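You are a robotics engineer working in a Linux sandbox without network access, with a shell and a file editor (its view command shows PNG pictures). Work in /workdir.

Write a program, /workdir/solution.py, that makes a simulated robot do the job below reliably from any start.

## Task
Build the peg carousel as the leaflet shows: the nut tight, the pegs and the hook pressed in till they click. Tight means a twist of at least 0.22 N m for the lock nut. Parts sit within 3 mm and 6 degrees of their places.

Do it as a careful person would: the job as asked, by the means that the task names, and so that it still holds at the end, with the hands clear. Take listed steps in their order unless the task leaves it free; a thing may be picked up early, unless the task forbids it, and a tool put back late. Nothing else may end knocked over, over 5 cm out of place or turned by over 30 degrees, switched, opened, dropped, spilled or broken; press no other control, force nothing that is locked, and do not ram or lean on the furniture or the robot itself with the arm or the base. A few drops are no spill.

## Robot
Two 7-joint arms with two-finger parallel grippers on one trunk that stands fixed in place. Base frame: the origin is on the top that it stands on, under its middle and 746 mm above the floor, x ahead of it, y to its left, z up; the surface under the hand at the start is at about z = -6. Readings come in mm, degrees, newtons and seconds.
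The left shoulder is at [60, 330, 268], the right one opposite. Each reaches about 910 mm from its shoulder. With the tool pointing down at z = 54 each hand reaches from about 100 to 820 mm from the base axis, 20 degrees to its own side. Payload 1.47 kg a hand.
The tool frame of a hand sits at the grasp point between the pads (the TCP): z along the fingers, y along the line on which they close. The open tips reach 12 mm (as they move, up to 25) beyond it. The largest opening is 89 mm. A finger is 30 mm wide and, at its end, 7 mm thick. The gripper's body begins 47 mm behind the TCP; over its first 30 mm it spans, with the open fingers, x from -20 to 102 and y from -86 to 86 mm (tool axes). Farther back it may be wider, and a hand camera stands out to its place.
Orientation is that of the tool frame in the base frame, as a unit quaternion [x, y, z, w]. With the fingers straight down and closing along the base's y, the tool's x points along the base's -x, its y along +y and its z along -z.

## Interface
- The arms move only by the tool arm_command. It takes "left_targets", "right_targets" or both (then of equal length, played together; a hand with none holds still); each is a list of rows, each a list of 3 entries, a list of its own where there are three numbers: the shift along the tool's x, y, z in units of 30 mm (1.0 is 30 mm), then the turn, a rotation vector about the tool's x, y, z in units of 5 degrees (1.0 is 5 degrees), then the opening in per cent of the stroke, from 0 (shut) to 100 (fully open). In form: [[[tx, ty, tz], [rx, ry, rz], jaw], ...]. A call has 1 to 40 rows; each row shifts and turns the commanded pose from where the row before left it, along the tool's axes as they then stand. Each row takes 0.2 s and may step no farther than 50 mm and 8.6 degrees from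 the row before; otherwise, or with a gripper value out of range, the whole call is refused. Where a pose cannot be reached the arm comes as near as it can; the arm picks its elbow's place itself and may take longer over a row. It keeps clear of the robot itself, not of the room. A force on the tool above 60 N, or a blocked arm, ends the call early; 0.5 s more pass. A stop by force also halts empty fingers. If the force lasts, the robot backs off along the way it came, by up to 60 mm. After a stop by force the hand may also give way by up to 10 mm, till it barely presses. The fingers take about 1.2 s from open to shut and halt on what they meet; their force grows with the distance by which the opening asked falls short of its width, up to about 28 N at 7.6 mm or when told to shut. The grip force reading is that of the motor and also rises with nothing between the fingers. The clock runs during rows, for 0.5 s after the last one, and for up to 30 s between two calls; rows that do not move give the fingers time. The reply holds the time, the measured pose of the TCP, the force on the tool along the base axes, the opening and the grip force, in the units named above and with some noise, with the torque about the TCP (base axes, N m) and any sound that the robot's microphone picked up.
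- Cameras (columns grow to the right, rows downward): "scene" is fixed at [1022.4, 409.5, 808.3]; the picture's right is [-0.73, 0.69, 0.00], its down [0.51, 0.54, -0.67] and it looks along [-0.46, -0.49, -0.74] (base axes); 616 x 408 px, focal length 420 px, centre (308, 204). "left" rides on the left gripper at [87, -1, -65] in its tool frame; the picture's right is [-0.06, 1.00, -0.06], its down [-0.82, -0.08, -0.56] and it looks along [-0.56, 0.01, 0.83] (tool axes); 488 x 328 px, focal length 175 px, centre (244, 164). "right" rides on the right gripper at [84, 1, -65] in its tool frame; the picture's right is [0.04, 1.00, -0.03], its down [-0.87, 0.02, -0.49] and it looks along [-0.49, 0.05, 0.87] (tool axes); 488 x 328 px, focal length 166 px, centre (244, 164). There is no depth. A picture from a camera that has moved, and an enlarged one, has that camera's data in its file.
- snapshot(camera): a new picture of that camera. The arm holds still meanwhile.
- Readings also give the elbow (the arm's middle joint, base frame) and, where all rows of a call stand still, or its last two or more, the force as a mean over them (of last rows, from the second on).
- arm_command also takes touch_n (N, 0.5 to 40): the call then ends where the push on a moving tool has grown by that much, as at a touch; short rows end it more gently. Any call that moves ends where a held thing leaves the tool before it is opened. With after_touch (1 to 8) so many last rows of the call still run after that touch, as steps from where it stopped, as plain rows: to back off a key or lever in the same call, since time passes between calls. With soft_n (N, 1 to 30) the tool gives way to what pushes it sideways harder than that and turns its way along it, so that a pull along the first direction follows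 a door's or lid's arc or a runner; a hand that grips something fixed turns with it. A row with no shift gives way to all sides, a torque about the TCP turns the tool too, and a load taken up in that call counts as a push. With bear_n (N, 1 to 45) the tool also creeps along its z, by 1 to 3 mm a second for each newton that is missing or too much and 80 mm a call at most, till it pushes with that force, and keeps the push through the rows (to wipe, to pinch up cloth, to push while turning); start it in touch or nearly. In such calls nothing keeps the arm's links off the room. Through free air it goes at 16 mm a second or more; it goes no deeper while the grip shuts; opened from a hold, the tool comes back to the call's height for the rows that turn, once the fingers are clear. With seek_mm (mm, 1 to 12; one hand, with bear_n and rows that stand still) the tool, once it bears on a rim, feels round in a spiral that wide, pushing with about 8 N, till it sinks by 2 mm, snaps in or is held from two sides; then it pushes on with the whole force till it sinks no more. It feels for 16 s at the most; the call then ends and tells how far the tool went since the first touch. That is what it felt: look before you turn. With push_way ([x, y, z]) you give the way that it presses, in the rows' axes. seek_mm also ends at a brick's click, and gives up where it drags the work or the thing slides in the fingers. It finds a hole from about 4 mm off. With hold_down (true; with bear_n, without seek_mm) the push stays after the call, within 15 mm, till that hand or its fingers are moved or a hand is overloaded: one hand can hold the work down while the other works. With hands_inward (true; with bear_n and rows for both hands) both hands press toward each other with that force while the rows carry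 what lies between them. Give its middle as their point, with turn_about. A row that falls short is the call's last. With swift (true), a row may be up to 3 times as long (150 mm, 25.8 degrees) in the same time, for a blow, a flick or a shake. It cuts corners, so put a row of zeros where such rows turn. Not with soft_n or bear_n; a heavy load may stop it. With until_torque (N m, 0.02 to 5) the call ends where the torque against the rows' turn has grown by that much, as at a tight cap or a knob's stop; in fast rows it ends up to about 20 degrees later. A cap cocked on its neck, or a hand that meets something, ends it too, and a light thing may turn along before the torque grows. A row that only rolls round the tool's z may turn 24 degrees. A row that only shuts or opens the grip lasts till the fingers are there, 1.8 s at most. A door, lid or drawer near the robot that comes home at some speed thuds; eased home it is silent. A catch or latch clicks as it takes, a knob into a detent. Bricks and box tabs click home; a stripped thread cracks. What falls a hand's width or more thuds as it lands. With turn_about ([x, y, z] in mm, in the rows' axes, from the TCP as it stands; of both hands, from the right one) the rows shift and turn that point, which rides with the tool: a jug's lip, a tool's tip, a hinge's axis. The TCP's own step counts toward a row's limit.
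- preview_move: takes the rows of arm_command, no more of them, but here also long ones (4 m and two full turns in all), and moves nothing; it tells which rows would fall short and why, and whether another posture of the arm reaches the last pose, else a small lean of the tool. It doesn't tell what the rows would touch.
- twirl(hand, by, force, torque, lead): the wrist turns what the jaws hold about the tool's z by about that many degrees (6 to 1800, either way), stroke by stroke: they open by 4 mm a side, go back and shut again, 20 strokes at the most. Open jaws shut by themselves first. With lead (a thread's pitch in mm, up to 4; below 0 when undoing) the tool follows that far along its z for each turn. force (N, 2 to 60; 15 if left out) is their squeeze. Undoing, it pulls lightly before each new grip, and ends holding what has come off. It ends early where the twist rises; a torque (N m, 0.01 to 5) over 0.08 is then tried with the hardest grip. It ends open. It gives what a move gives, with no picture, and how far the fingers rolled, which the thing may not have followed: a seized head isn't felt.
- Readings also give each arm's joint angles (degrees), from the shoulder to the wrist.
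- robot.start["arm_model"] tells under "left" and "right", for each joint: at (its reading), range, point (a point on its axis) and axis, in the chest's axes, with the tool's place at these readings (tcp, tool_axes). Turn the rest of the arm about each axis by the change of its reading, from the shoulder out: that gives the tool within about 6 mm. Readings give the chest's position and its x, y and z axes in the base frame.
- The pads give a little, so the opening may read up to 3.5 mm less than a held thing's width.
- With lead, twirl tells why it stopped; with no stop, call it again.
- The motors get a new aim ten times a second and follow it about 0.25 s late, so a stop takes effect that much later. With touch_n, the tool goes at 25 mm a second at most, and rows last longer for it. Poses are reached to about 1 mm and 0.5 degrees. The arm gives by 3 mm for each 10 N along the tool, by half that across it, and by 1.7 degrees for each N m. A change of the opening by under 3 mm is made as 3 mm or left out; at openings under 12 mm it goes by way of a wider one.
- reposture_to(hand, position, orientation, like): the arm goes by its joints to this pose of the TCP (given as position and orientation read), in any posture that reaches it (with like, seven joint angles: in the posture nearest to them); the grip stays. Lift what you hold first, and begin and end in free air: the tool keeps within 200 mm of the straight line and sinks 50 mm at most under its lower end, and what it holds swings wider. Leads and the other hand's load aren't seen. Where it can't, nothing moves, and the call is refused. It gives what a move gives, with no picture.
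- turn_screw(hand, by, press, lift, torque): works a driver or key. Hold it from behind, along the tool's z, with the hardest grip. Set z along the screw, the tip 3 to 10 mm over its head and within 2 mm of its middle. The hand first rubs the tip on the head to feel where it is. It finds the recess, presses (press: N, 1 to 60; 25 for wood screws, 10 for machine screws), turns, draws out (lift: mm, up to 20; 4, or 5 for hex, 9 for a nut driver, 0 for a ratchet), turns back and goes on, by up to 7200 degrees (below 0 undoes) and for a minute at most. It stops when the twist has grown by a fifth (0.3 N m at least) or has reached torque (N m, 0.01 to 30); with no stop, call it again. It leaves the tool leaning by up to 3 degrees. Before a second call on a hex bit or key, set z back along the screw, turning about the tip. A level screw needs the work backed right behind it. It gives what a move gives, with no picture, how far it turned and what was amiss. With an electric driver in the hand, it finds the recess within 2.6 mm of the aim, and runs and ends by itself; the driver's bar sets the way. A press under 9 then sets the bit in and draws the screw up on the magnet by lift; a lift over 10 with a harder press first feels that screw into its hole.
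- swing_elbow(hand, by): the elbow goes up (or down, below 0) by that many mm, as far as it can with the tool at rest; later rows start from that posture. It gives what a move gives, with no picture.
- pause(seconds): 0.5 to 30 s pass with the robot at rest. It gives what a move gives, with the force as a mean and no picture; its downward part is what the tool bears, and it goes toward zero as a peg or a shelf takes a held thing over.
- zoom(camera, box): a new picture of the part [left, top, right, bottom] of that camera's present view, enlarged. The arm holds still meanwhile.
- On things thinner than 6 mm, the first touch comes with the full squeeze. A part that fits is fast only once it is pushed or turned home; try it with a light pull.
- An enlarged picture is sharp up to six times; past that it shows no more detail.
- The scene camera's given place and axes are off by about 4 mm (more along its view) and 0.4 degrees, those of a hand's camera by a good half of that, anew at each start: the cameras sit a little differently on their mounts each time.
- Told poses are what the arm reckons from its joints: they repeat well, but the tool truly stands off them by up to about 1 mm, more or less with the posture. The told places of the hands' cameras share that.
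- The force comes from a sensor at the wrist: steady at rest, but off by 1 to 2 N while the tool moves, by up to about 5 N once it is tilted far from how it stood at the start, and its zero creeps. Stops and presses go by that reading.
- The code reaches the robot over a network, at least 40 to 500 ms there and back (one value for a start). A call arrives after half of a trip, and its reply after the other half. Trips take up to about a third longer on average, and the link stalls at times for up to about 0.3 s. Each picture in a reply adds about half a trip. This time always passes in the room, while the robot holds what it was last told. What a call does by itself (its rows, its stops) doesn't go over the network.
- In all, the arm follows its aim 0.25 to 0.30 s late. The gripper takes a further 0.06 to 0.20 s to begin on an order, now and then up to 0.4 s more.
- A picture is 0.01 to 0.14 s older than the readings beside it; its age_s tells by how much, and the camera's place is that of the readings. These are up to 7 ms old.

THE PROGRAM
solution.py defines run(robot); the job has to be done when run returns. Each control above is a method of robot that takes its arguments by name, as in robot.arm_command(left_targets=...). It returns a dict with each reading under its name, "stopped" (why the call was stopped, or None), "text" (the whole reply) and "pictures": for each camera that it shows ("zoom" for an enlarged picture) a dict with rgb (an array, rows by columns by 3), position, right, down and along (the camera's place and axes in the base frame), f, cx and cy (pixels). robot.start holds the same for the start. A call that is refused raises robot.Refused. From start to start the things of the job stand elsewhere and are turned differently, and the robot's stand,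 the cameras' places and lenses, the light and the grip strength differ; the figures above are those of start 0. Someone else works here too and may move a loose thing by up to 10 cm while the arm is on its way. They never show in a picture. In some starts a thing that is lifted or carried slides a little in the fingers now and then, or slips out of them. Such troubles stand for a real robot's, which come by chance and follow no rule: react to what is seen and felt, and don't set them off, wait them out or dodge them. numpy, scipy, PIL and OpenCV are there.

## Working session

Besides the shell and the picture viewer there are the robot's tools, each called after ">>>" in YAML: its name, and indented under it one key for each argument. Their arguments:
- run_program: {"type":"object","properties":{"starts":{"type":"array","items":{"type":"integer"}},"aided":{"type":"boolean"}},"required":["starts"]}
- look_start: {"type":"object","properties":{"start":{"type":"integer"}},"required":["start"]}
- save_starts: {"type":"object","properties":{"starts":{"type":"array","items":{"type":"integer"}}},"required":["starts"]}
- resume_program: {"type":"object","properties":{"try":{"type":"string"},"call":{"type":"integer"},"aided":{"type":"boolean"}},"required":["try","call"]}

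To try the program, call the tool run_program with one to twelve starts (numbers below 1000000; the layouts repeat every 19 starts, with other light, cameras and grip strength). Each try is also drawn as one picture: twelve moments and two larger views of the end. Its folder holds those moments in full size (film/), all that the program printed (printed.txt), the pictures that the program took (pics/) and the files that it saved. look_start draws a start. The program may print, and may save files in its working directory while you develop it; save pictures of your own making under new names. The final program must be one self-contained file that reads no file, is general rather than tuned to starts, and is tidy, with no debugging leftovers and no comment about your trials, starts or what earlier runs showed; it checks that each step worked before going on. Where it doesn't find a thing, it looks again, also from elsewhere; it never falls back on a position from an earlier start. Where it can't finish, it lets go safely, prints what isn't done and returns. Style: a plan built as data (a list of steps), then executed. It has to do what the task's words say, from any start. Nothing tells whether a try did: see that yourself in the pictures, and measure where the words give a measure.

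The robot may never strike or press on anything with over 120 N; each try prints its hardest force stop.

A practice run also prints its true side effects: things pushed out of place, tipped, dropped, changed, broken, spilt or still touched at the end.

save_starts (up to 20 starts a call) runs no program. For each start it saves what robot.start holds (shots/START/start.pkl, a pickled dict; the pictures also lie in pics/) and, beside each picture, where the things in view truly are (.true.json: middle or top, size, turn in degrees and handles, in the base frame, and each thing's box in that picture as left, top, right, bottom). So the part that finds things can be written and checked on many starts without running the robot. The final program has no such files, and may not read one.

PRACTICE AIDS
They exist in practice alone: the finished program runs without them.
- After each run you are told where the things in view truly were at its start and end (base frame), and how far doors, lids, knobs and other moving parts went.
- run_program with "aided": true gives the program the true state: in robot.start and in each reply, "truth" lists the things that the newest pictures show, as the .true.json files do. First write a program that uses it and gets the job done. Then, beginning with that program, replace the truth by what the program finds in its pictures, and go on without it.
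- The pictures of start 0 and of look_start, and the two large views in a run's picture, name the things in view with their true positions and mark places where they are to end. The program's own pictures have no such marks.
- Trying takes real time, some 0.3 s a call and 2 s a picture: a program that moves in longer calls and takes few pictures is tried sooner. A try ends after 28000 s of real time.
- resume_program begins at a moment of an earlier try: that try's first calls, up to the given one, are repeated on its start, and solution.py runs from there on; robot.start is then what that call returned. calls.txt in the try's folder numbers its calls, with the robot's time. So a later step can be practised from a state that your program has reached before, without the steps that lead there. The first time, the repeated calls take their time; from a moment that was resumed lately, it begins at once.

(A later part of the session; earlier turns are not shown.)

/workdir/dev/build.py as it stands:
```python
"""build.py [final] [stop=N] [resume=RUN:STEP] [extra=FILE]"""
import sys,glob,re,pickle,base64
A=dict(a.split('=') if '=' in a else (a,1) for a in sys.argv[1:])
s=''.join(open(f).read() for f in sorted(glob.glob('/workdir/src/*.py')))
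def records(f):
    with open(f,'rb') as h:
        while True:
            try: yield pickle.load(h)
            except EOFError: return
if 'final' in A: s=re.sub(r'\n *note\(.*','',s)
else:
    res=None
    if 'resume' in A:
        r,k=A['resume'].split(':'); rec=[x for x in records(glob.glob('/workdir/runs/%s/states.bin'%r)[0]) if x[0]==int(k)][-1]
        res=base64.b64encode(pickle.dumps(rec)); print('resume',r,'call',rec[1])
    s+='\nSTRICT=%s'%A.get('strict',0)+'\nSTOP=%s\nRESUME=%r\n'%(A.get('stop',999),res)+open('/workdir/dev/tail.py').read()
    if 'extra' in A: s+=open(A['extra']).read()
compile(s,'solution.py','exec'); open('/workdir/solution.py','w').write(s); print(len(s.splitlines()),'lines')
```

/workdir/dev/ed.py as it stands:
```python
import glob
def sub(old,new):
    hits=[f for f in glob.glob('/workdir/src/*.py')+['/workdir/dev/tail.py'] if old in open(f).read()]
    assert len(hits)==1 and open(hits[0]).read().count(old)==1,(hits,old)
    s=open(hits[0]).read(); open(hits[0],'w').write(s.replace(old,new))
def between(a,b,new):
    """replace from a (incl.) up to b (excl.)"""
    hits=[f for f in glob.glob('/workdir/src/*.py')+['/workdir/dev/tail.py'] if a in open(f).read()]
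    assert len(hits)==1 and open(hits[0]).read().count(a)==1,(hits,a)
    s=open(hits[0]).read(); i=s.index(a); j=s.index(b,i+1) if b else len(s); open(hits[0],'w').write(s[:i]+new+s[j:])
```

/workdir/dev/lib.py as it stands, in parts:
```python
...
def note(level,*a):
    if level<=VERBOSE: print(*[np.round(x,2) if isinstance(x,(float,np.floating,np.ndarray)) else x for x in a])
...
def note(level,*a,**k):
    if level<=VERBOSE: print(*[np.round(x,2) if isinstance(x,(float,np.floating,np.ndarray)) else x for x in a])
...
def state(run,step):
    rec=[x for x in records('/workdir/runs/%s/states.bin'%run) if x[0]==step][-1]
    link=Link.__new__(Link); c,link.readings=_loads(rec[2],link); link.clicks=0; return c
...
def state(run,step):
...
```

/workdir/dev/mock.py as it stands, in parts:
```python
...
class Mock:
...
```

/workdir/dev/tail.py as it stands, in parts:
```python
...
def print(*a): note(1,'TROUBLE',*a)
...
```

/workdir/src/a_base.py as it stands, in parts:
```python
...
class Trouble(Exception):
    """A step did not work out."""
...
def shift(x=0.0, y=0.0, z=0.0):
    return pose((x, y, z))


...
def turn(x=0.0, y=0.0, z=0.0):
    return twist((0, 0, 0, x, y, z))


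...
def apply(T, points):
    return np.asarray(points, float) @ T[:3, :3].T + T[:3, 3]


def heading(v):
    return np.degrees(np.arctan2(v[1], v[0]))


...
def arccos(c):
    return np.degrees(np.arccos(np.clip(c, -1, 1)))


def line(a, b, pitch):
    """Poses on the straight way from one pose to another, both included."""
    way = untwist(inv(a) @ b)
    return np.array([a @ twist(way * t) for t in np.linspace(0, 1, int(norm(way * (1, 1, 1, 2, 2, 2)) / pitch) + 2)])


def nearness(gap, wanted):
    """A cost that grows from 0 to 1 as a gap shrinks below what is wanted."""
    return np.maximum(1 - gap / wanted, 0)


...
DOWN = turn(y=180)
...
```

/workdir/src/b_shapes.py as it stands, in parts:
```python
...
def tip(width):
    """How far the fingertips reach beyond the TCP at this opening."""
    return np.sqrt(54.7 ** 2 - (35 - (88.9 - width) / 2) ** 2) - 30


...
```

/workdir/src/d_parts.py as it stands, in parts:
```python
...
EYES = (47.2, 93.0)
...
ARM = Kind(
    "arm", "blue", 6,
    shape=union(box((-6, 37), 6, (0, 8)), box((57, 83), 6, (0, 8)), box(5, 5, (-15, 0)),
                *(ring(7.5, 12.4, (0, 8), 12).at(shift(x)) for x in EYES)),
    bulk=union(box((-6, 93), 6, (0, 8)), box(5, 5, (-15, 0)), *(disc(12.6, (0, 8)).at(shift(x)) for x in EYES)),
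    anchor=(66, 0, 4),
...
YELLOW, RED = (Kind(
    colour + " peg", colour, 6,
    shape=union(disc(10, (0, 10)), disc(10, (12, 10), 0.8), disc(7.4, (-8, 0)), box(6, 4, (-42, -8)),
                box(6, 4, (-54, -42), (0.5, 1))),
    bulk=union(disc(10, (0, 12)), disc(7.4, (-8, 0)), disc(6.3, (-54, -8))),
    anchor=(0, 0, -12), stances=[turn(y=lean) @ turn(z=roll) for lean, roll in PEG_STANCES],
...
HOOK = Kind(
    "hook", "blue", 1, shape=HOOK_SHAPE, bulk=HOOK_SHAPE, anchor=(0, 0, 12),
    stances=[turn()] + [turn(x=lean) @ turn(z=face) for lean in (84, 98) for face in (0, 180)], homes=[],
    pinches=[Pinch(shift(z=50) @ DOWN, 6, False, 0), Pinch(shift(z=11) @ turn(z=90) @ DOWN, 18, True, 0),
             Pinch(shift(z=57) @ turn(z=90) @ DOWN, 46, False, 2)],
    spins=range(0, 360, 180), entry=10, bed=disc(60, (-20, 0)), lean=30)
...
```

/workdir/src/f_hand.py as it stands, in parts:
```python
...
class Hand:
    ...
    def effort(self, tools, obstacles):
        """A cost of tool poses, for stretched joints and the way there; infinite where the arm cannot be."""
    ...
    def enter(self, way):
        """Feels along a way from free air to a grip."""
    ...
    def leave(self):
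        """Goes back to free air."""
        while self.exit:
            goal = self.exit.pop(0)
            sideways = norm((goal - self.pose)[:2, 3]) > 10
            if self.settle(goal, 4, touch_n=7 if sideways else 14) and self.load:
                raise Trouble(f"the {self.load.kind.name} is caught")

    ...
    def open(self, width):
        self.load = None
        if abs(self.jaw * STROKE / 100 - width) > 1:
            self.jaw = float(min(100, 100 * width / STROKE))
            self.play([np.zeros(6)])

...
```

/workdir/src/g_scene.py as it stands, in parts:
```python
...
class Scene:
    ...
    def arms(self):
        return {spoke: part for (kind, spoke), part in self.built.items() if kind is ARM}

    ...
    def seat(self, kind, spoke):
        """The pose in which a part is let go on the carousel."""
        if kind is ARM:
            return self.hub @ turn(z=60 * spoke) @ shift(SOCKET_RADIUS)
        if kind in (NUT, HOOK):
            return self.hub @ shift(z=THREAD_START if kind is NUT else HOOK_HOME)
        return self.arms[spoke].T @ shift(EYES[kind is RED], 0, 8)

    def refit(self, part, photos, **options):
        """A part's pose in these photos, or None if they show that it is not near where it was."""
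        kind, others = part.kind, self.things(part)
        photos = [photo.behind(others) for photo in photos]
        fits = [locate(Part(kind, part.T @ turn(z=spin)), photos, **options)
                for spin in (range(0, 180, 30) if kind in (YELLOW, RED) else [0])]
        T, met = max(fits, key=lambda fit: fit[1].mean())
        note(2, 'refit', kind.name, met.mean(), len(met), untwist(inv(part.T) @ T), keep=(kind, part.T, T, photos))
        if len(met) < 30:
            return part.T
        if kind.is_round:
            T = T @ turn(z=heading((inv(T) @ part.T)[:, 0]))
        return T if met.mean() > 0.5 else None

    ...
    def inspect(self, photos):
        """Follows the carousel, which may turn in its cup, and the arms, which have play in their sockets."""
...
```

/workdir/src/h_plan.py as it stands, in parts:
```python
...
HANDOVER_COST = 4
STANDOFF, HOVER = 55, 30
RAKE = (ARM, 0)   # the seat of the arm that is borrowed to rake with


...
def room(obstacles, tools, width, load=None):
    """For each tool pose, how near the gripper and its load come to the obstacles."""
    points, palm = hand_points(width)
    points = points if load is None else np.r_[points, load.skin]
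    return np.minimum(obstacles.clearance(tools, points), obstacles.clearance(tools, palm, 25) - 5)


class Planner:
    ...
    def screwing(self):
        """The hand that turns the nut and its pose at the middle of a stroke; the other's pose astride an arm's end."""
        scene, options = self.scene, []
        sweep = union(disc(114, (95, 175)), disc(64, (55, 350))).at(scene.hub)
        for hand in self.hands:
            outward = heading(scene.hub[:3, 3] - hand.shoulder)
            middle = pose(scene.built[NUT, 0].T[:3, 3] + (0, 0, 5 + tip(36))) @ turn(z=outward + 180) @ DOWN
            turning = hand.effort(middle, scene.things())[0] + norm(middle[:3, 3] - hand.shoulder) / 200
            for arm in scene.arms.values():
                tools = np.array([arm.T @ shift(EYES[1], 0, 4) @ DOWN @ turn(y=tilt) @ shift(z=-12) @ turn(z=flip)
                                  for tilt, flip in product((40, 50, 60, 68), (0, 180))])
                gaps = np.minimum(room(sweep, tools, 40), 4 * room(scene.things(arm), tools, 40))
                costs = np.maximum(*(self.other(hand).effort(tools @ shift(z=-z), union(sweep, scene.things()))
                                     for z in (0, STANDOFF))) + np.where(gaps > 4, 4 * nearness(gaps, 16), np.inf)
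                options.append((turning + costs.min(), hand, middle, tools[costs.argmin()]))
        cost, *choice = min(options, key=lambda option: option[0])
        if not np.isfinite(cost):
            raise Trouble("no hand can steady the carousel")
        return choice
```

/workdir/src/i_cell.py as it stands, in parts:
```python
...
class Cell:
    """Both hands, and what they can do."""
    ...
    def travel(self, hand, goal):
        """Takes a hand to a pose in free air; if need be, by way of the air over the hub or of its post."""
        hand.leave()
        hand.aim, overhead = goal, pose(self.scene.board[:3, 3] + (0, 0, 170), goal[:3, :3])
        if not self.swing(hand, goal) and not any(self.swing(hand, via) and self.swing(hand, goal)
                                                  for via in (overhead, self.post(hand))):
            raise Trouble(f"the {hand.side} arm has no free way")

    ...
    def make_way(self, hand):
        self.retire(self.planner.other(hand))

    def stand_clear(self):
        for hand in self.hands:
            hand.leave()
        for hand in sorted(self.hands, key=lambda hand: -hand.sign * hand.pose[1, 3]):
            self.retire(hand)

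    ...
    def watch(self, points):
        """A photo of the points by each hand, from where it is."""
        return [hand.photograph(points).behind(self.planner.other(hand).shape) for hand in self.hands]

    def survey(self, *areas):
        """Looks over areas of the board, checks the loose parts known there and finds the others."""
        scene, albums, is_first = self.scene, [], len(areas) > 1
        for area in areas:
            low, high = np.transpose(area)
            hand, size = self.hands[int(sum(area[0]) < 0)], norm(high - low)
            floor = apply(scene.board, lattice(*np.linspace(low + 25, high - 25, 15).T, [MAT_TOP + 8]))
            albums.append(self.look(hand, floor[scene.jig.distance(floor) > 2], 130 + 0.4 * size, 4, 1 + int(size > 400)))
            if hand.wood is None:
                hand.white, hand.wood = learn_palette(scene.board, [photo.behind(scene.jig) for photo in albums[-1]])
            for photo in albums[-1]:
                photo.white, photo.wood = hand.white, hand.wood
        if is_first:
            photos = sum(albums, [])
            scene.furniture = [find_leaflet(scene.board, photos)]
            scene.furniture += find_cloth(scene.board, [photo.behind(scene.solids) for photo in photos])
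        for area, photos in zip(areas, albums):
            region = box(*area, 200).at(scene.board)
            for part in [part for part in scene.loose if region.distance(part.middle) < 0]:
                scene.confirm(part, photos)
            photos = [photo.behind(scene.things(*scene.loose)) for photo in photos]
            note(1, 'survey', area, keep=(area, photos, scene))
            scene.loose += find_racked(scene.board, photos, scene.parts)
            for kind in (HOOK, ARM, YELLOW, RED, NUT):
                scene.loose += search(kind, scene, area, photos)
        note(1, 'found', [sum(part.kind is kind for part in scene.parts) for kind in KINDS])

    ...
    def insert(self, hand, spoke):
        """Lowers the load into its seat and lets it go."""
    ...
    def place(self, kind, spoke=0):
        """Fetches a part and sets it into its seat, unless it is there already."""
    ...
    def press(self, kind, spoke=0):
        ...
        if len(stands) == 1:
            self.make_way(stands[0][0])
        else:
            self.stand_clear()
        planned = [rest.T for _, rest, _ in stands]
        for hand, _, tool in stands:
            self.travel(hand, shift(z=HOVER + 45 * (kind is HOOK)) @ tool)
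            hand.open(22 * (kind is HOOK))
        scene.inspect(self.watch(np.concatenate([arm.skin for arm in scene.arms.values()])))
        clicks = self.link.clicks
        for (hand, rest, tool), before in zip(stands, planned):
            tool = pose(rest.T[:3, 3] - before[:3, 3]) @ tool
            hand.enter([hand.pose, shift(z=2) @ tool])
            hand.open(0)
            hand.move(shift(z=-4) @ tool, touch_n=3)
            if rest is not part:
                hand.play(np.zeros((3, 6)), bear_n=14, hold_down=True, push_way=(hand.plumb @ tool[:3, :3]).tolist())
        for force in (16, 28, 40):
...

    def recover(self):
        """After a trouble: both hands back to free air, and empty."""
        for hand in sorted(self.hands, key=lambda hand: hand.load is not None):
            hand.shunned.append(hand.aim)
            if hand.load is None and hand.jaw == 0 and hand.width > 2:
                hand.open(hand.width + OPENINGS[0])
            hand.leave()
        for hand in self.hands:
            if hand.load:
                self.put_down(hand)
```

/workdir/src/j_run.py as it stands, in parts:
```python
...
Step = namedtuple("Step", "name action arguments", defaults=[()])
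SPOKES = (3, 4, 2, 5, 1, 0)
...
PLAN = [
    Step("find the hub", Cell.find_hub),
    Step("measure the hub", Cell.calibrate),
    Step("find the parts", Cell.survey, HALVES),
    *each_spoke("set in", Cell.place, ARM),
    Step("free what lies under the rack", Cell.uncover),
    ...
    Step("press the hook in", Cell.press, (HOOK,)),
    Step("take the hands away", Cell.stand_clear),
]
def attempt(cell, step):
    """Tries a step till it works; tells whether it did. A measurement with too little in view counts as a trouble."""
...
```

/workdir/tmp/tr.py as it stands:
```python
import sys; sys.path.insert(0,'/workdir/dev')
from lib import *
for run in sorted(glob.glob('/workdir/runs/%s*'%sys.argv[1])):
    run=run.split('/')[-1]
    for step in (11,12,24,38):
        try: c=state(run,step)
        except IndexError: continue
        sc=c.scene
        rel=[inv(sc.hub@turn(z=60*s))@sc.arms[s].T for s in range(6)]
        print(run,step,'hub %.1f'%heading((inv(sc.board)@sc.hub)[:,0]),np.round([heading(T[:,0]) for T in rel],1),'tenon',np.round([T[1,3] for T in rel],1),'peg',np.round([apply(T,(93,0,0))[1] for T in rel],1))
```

View /workdir/tmp/a.png

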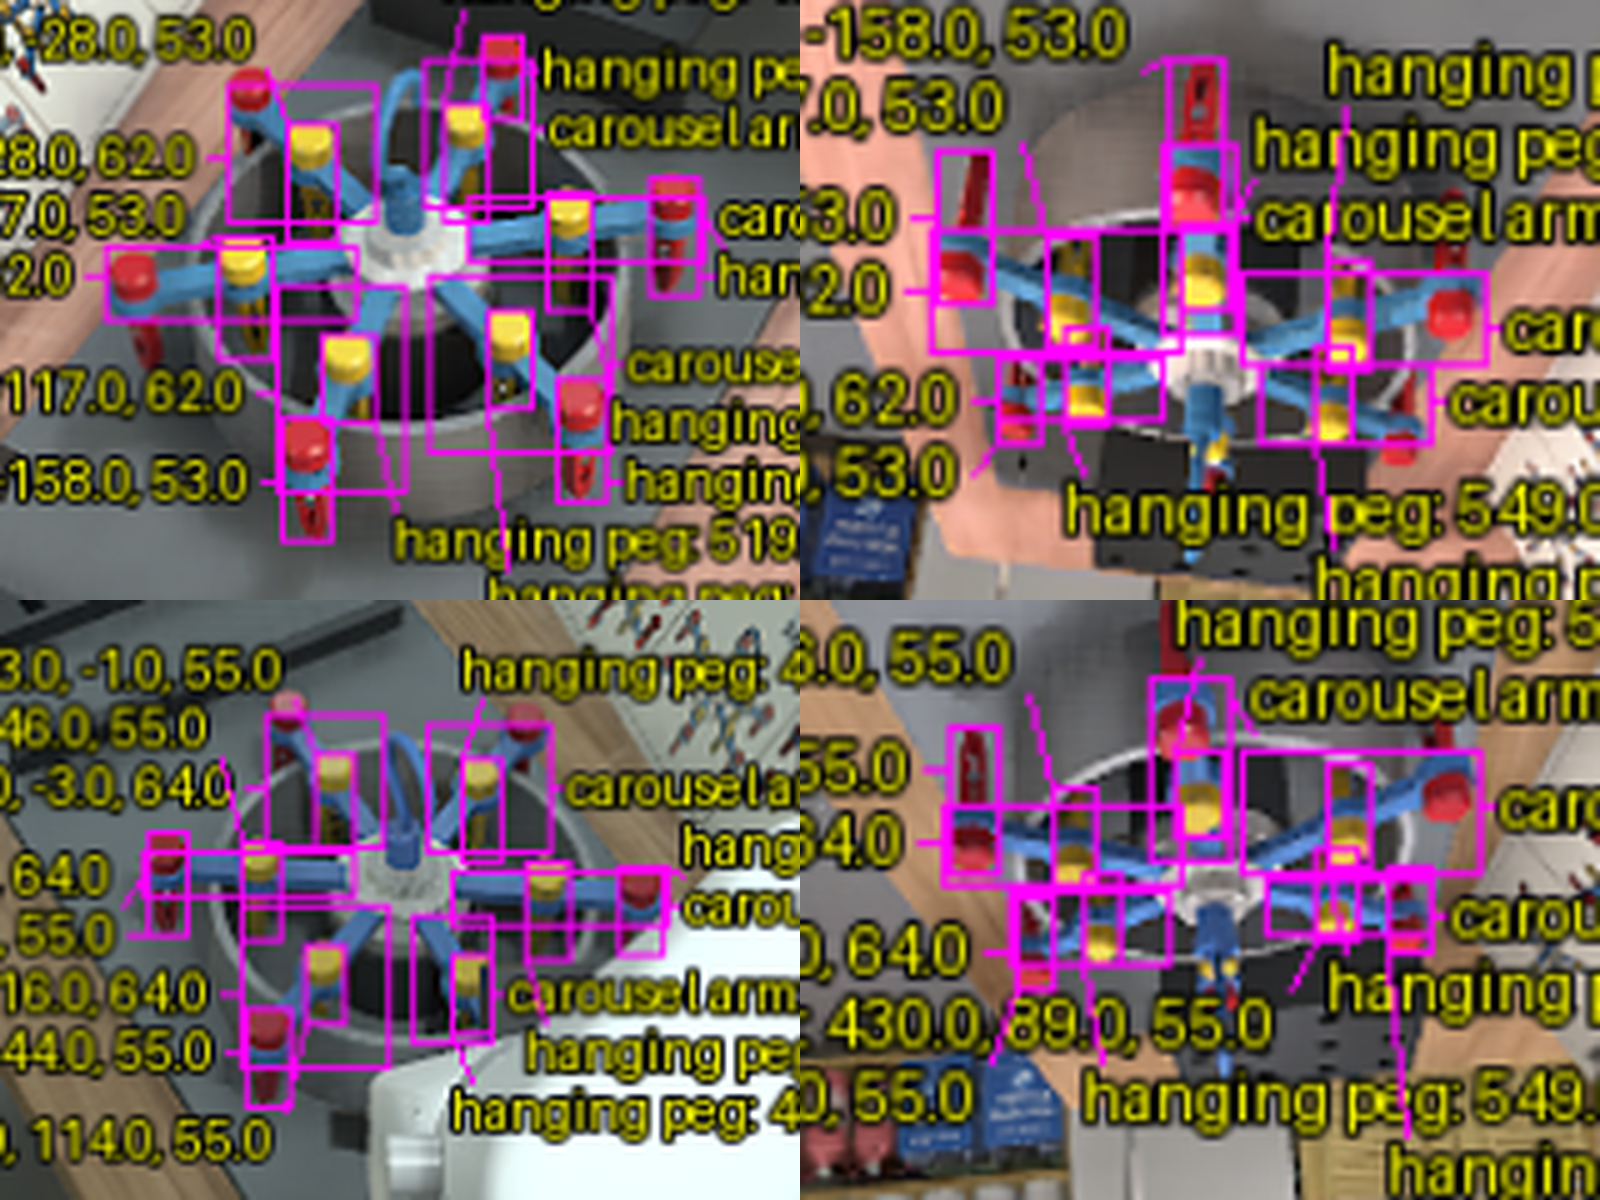

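```bash
cd /workdir; export OMP_NUM_THREADS=1 OPENBLAS_NUM_THREADS=1
python - <<'E'
import sys; sys.path.insert(0,'/workdir/dev')
from ed import *
sub('''    def refit(self, part, photos, **options):
''','''    def askew(self, spoke):
        """How far an arm's outer eye lies beside its place."""
        return abs(apply(inv(self.seat(ARM, spoke)) @ self.arms[spoke].T, (EYES[1], 0, 0))[1])

    def refit(self, part, photos, **options):
''')
sub('''            raise Trouble("no hand can steady the carousel")
        return choice
''','''            raise Trouble("no hand can steady the carousel")
        return choice

    def straightening(self, spoke):
        """A hand, and its pose, in the frame of an arm's seat, with the fingers on either side of the outer eye."""
        scene, options = self.scene, []
        things = scene.things(scene.arms[spoke], scene.built[RED, spoke])
        for hand, tilt, flip in product(self.hands, (0, 15, 30), (0, 180)):
            astride = shift(EYES[1], 0, 1) @ DOWN @ turn(y=tilt) @ shift(z=-tip(25)) @ turn(z=flip)
            way = scene.seat(ARM, spoke) @ line(astride, astride @ shift(z=-STANDOFF), 30)
            gap = room(things, way, ASTRIDE).min()
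            cost = hand.effort(way, things).max() + tilt / 20 + norm(way[0, :3, 3] - hand.shoulder) / 100
            options.append((cost + 4 * nearness(gap, 15) if gap > 4 else np.inf, hand, astride))
        cost, *choice = min(options, key=lambda option: option[0])
        if not np.isfinite(cost):
            raise Trouble("no hand can straighten an arm")
        return choice
''')
sub('''STANDOFF, HOVER = 55, 30
''','''STANDOFF, HOVER = 55, 30
ASTRIDE = 46      # the opening with which the fingers come down round an arm's end
''')
sub('''    def survey(self, *areas):
''','''    def inspect(self):
        self.scene.inspect(self.watch(np.concatenate([arm.skin for arm in self.scene.arms.values()])))

    def survey(self, *areas):
''')
sub('''        scene.inspect(self.watch(np.concatenate([arm.skin for arm in scene.arms.values()])))
''','''        self.inspect()
''')
sub('''    def recover(self):
''','''    def straighten(self):
        """Sets the arms, which have play in their sockets, straight: the fingers shut where their ends belong."""
        scene = self.scene
        self.inspect()
        for spoke in SPOKES:
            if scene.askew(spoke) > 0.8:
                hand, astride = self.planner.straightening(spoke)
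                self.make_way(hand)
                self.travel(hand, scene.seat(ARM, spoke) @ astride @ shift(z=-STANDOFF))
                hand.open(ASTRIDE)
                self.inspect()
                note(1, 'straighten', spoke, hand.side, arccos(-astride[2, 2]), heading(scene.hub[:, 0]), np.array([scene.askew(k) for k in range(6)]))
                hand.enter([hand.pose, scene.seat(ARM, spoke) @ astride])
                hand.open(0)
                hand.open(ASTRIDE)
                hand.leave()
        self.stand_clear()
        self.inspect()
        note(1, 'straightened', heading(scene.hub[:, 0]), np.array([scene.askew(k) for k in range(6)]))
        if max(map(scene.askew, SPOKES)) > 1.7:
            raise Trouble("an arm is not yet straight")

    def recover(self):
''')
sub('''    Step("take the hands away"''','''    Step("straighten the arms", Cell.straighten),
    Step("take the hands away"''')
E
cat > tmp/ms.py <<'E'
import sys; sys.path.insert(0,'/workdir/dev')
from mock import *
for run in sorted(glob.glob('/workdir/runs/020_*'))+sorted(glob.glob('/workdir/runs/019_*')):
    run=run.split('/')[-1]
    try: c=state(run,38); c.scene.built[HOOK,0]
    except (IndexError,KeyError,AttributeError): continue
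    m=Mock(c); sc=c.scene; t0=time.time(); o=[]
    for s in range(6):
        h,a=c.planner.straightening(s); o.append('%s%2d%s'%(h.side[0],round(arccos(-a[2,2])),'+-'[int(a[0,0]<0)])+('>' if a[0,2]>.01 else ''))
        sc.arms[s].T=sc.seat(ARM,s)@turn(z=.7)
    ok=attempt(c,PLAN[38]); print(run,o,ok,m.n,'%.0f'%(time.time()-t0),flush=True)
E
python tmp/ms.py
```

```text
020_start40 ['l30+', 'l 0+', 'l15-', 'l30-', 'l 0+', 'l 0+'] True 38 2
020_start41 ['l30+', 'r30-', 'r15-', 'r30+', 'r 0+', 'l30+'] True 39 2
020_start42 ['l30+', 'r30-', 'l30-', 'r30+', 'r 0+', 'l 0+'] True 43 2
020_start43 ['l30+', 'r30-', 'l30-', 'r 0+', 'r 0+', 'l 0+'] True 41 2
020_start44 ['l30+', 'r30-', 'l30-', 'r30+', 'r30+', 'r 0+'] True 40 2
020_start47 ['l30+', 'r15+', 'l30-', 'r30-', 'r15-', 'l 0+'] True 43 2
020_start48 ['l30-', 'l15-', 'l 0+', 'r30+', 'r30+', 'l 0+'] True 39 2
020_start50 ['l30+', 'r30-', 'l30-', 'r30+', 'r 0+', 'l 0+'] True 41 2
020_start51 ['l30+', 'r15+', 'l30-', 'r30-', 'l 0+', 'l 0+'] True 39 2
020_start53 ['l30+', 'r30-', 'l30-', 'r30+', 'r 0+', 'l 0+'] True 39 2
020_start55 ['l30+', 'r30-', 'l30-', 'r30+', 'r 0+', 'l 0+'] True 42 2
019_start0 ['l30+', 'r15+', 'r15-', 'r30-', 'r15-', 'l 0+'] True 41 2
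019_start1 ['l30+', 'r30-', 'l30-', 'r30+', 'r 0+', 'l 0+'] True 39 2
019_start11 ['r30+', 'r 0+', 'r15-', 'r30-', 'r 0+', 'r 0+'] True 38 2
019_start14 ['l30+', 'l15-', 'l15-', 'l 0+', 'l 0+', 'l30+'] True 37 2
019_start16 ['l30+', 'r30-', 'l30-', 'r30+', 'r30+', 'r 0+'] True 38 2
019_start18 ['l30+', 'r15+', 'r15-', 'r30-', 'r15-', 'l 0+'] True 41 2
019_start7 ['l30+', 'l15-', 'l30-', 'r30-', 'l 0+', 'l 0+'] True 39 2
```

```bash
cd /workdir
python dev/build.py
```

```text
2198 lines
```

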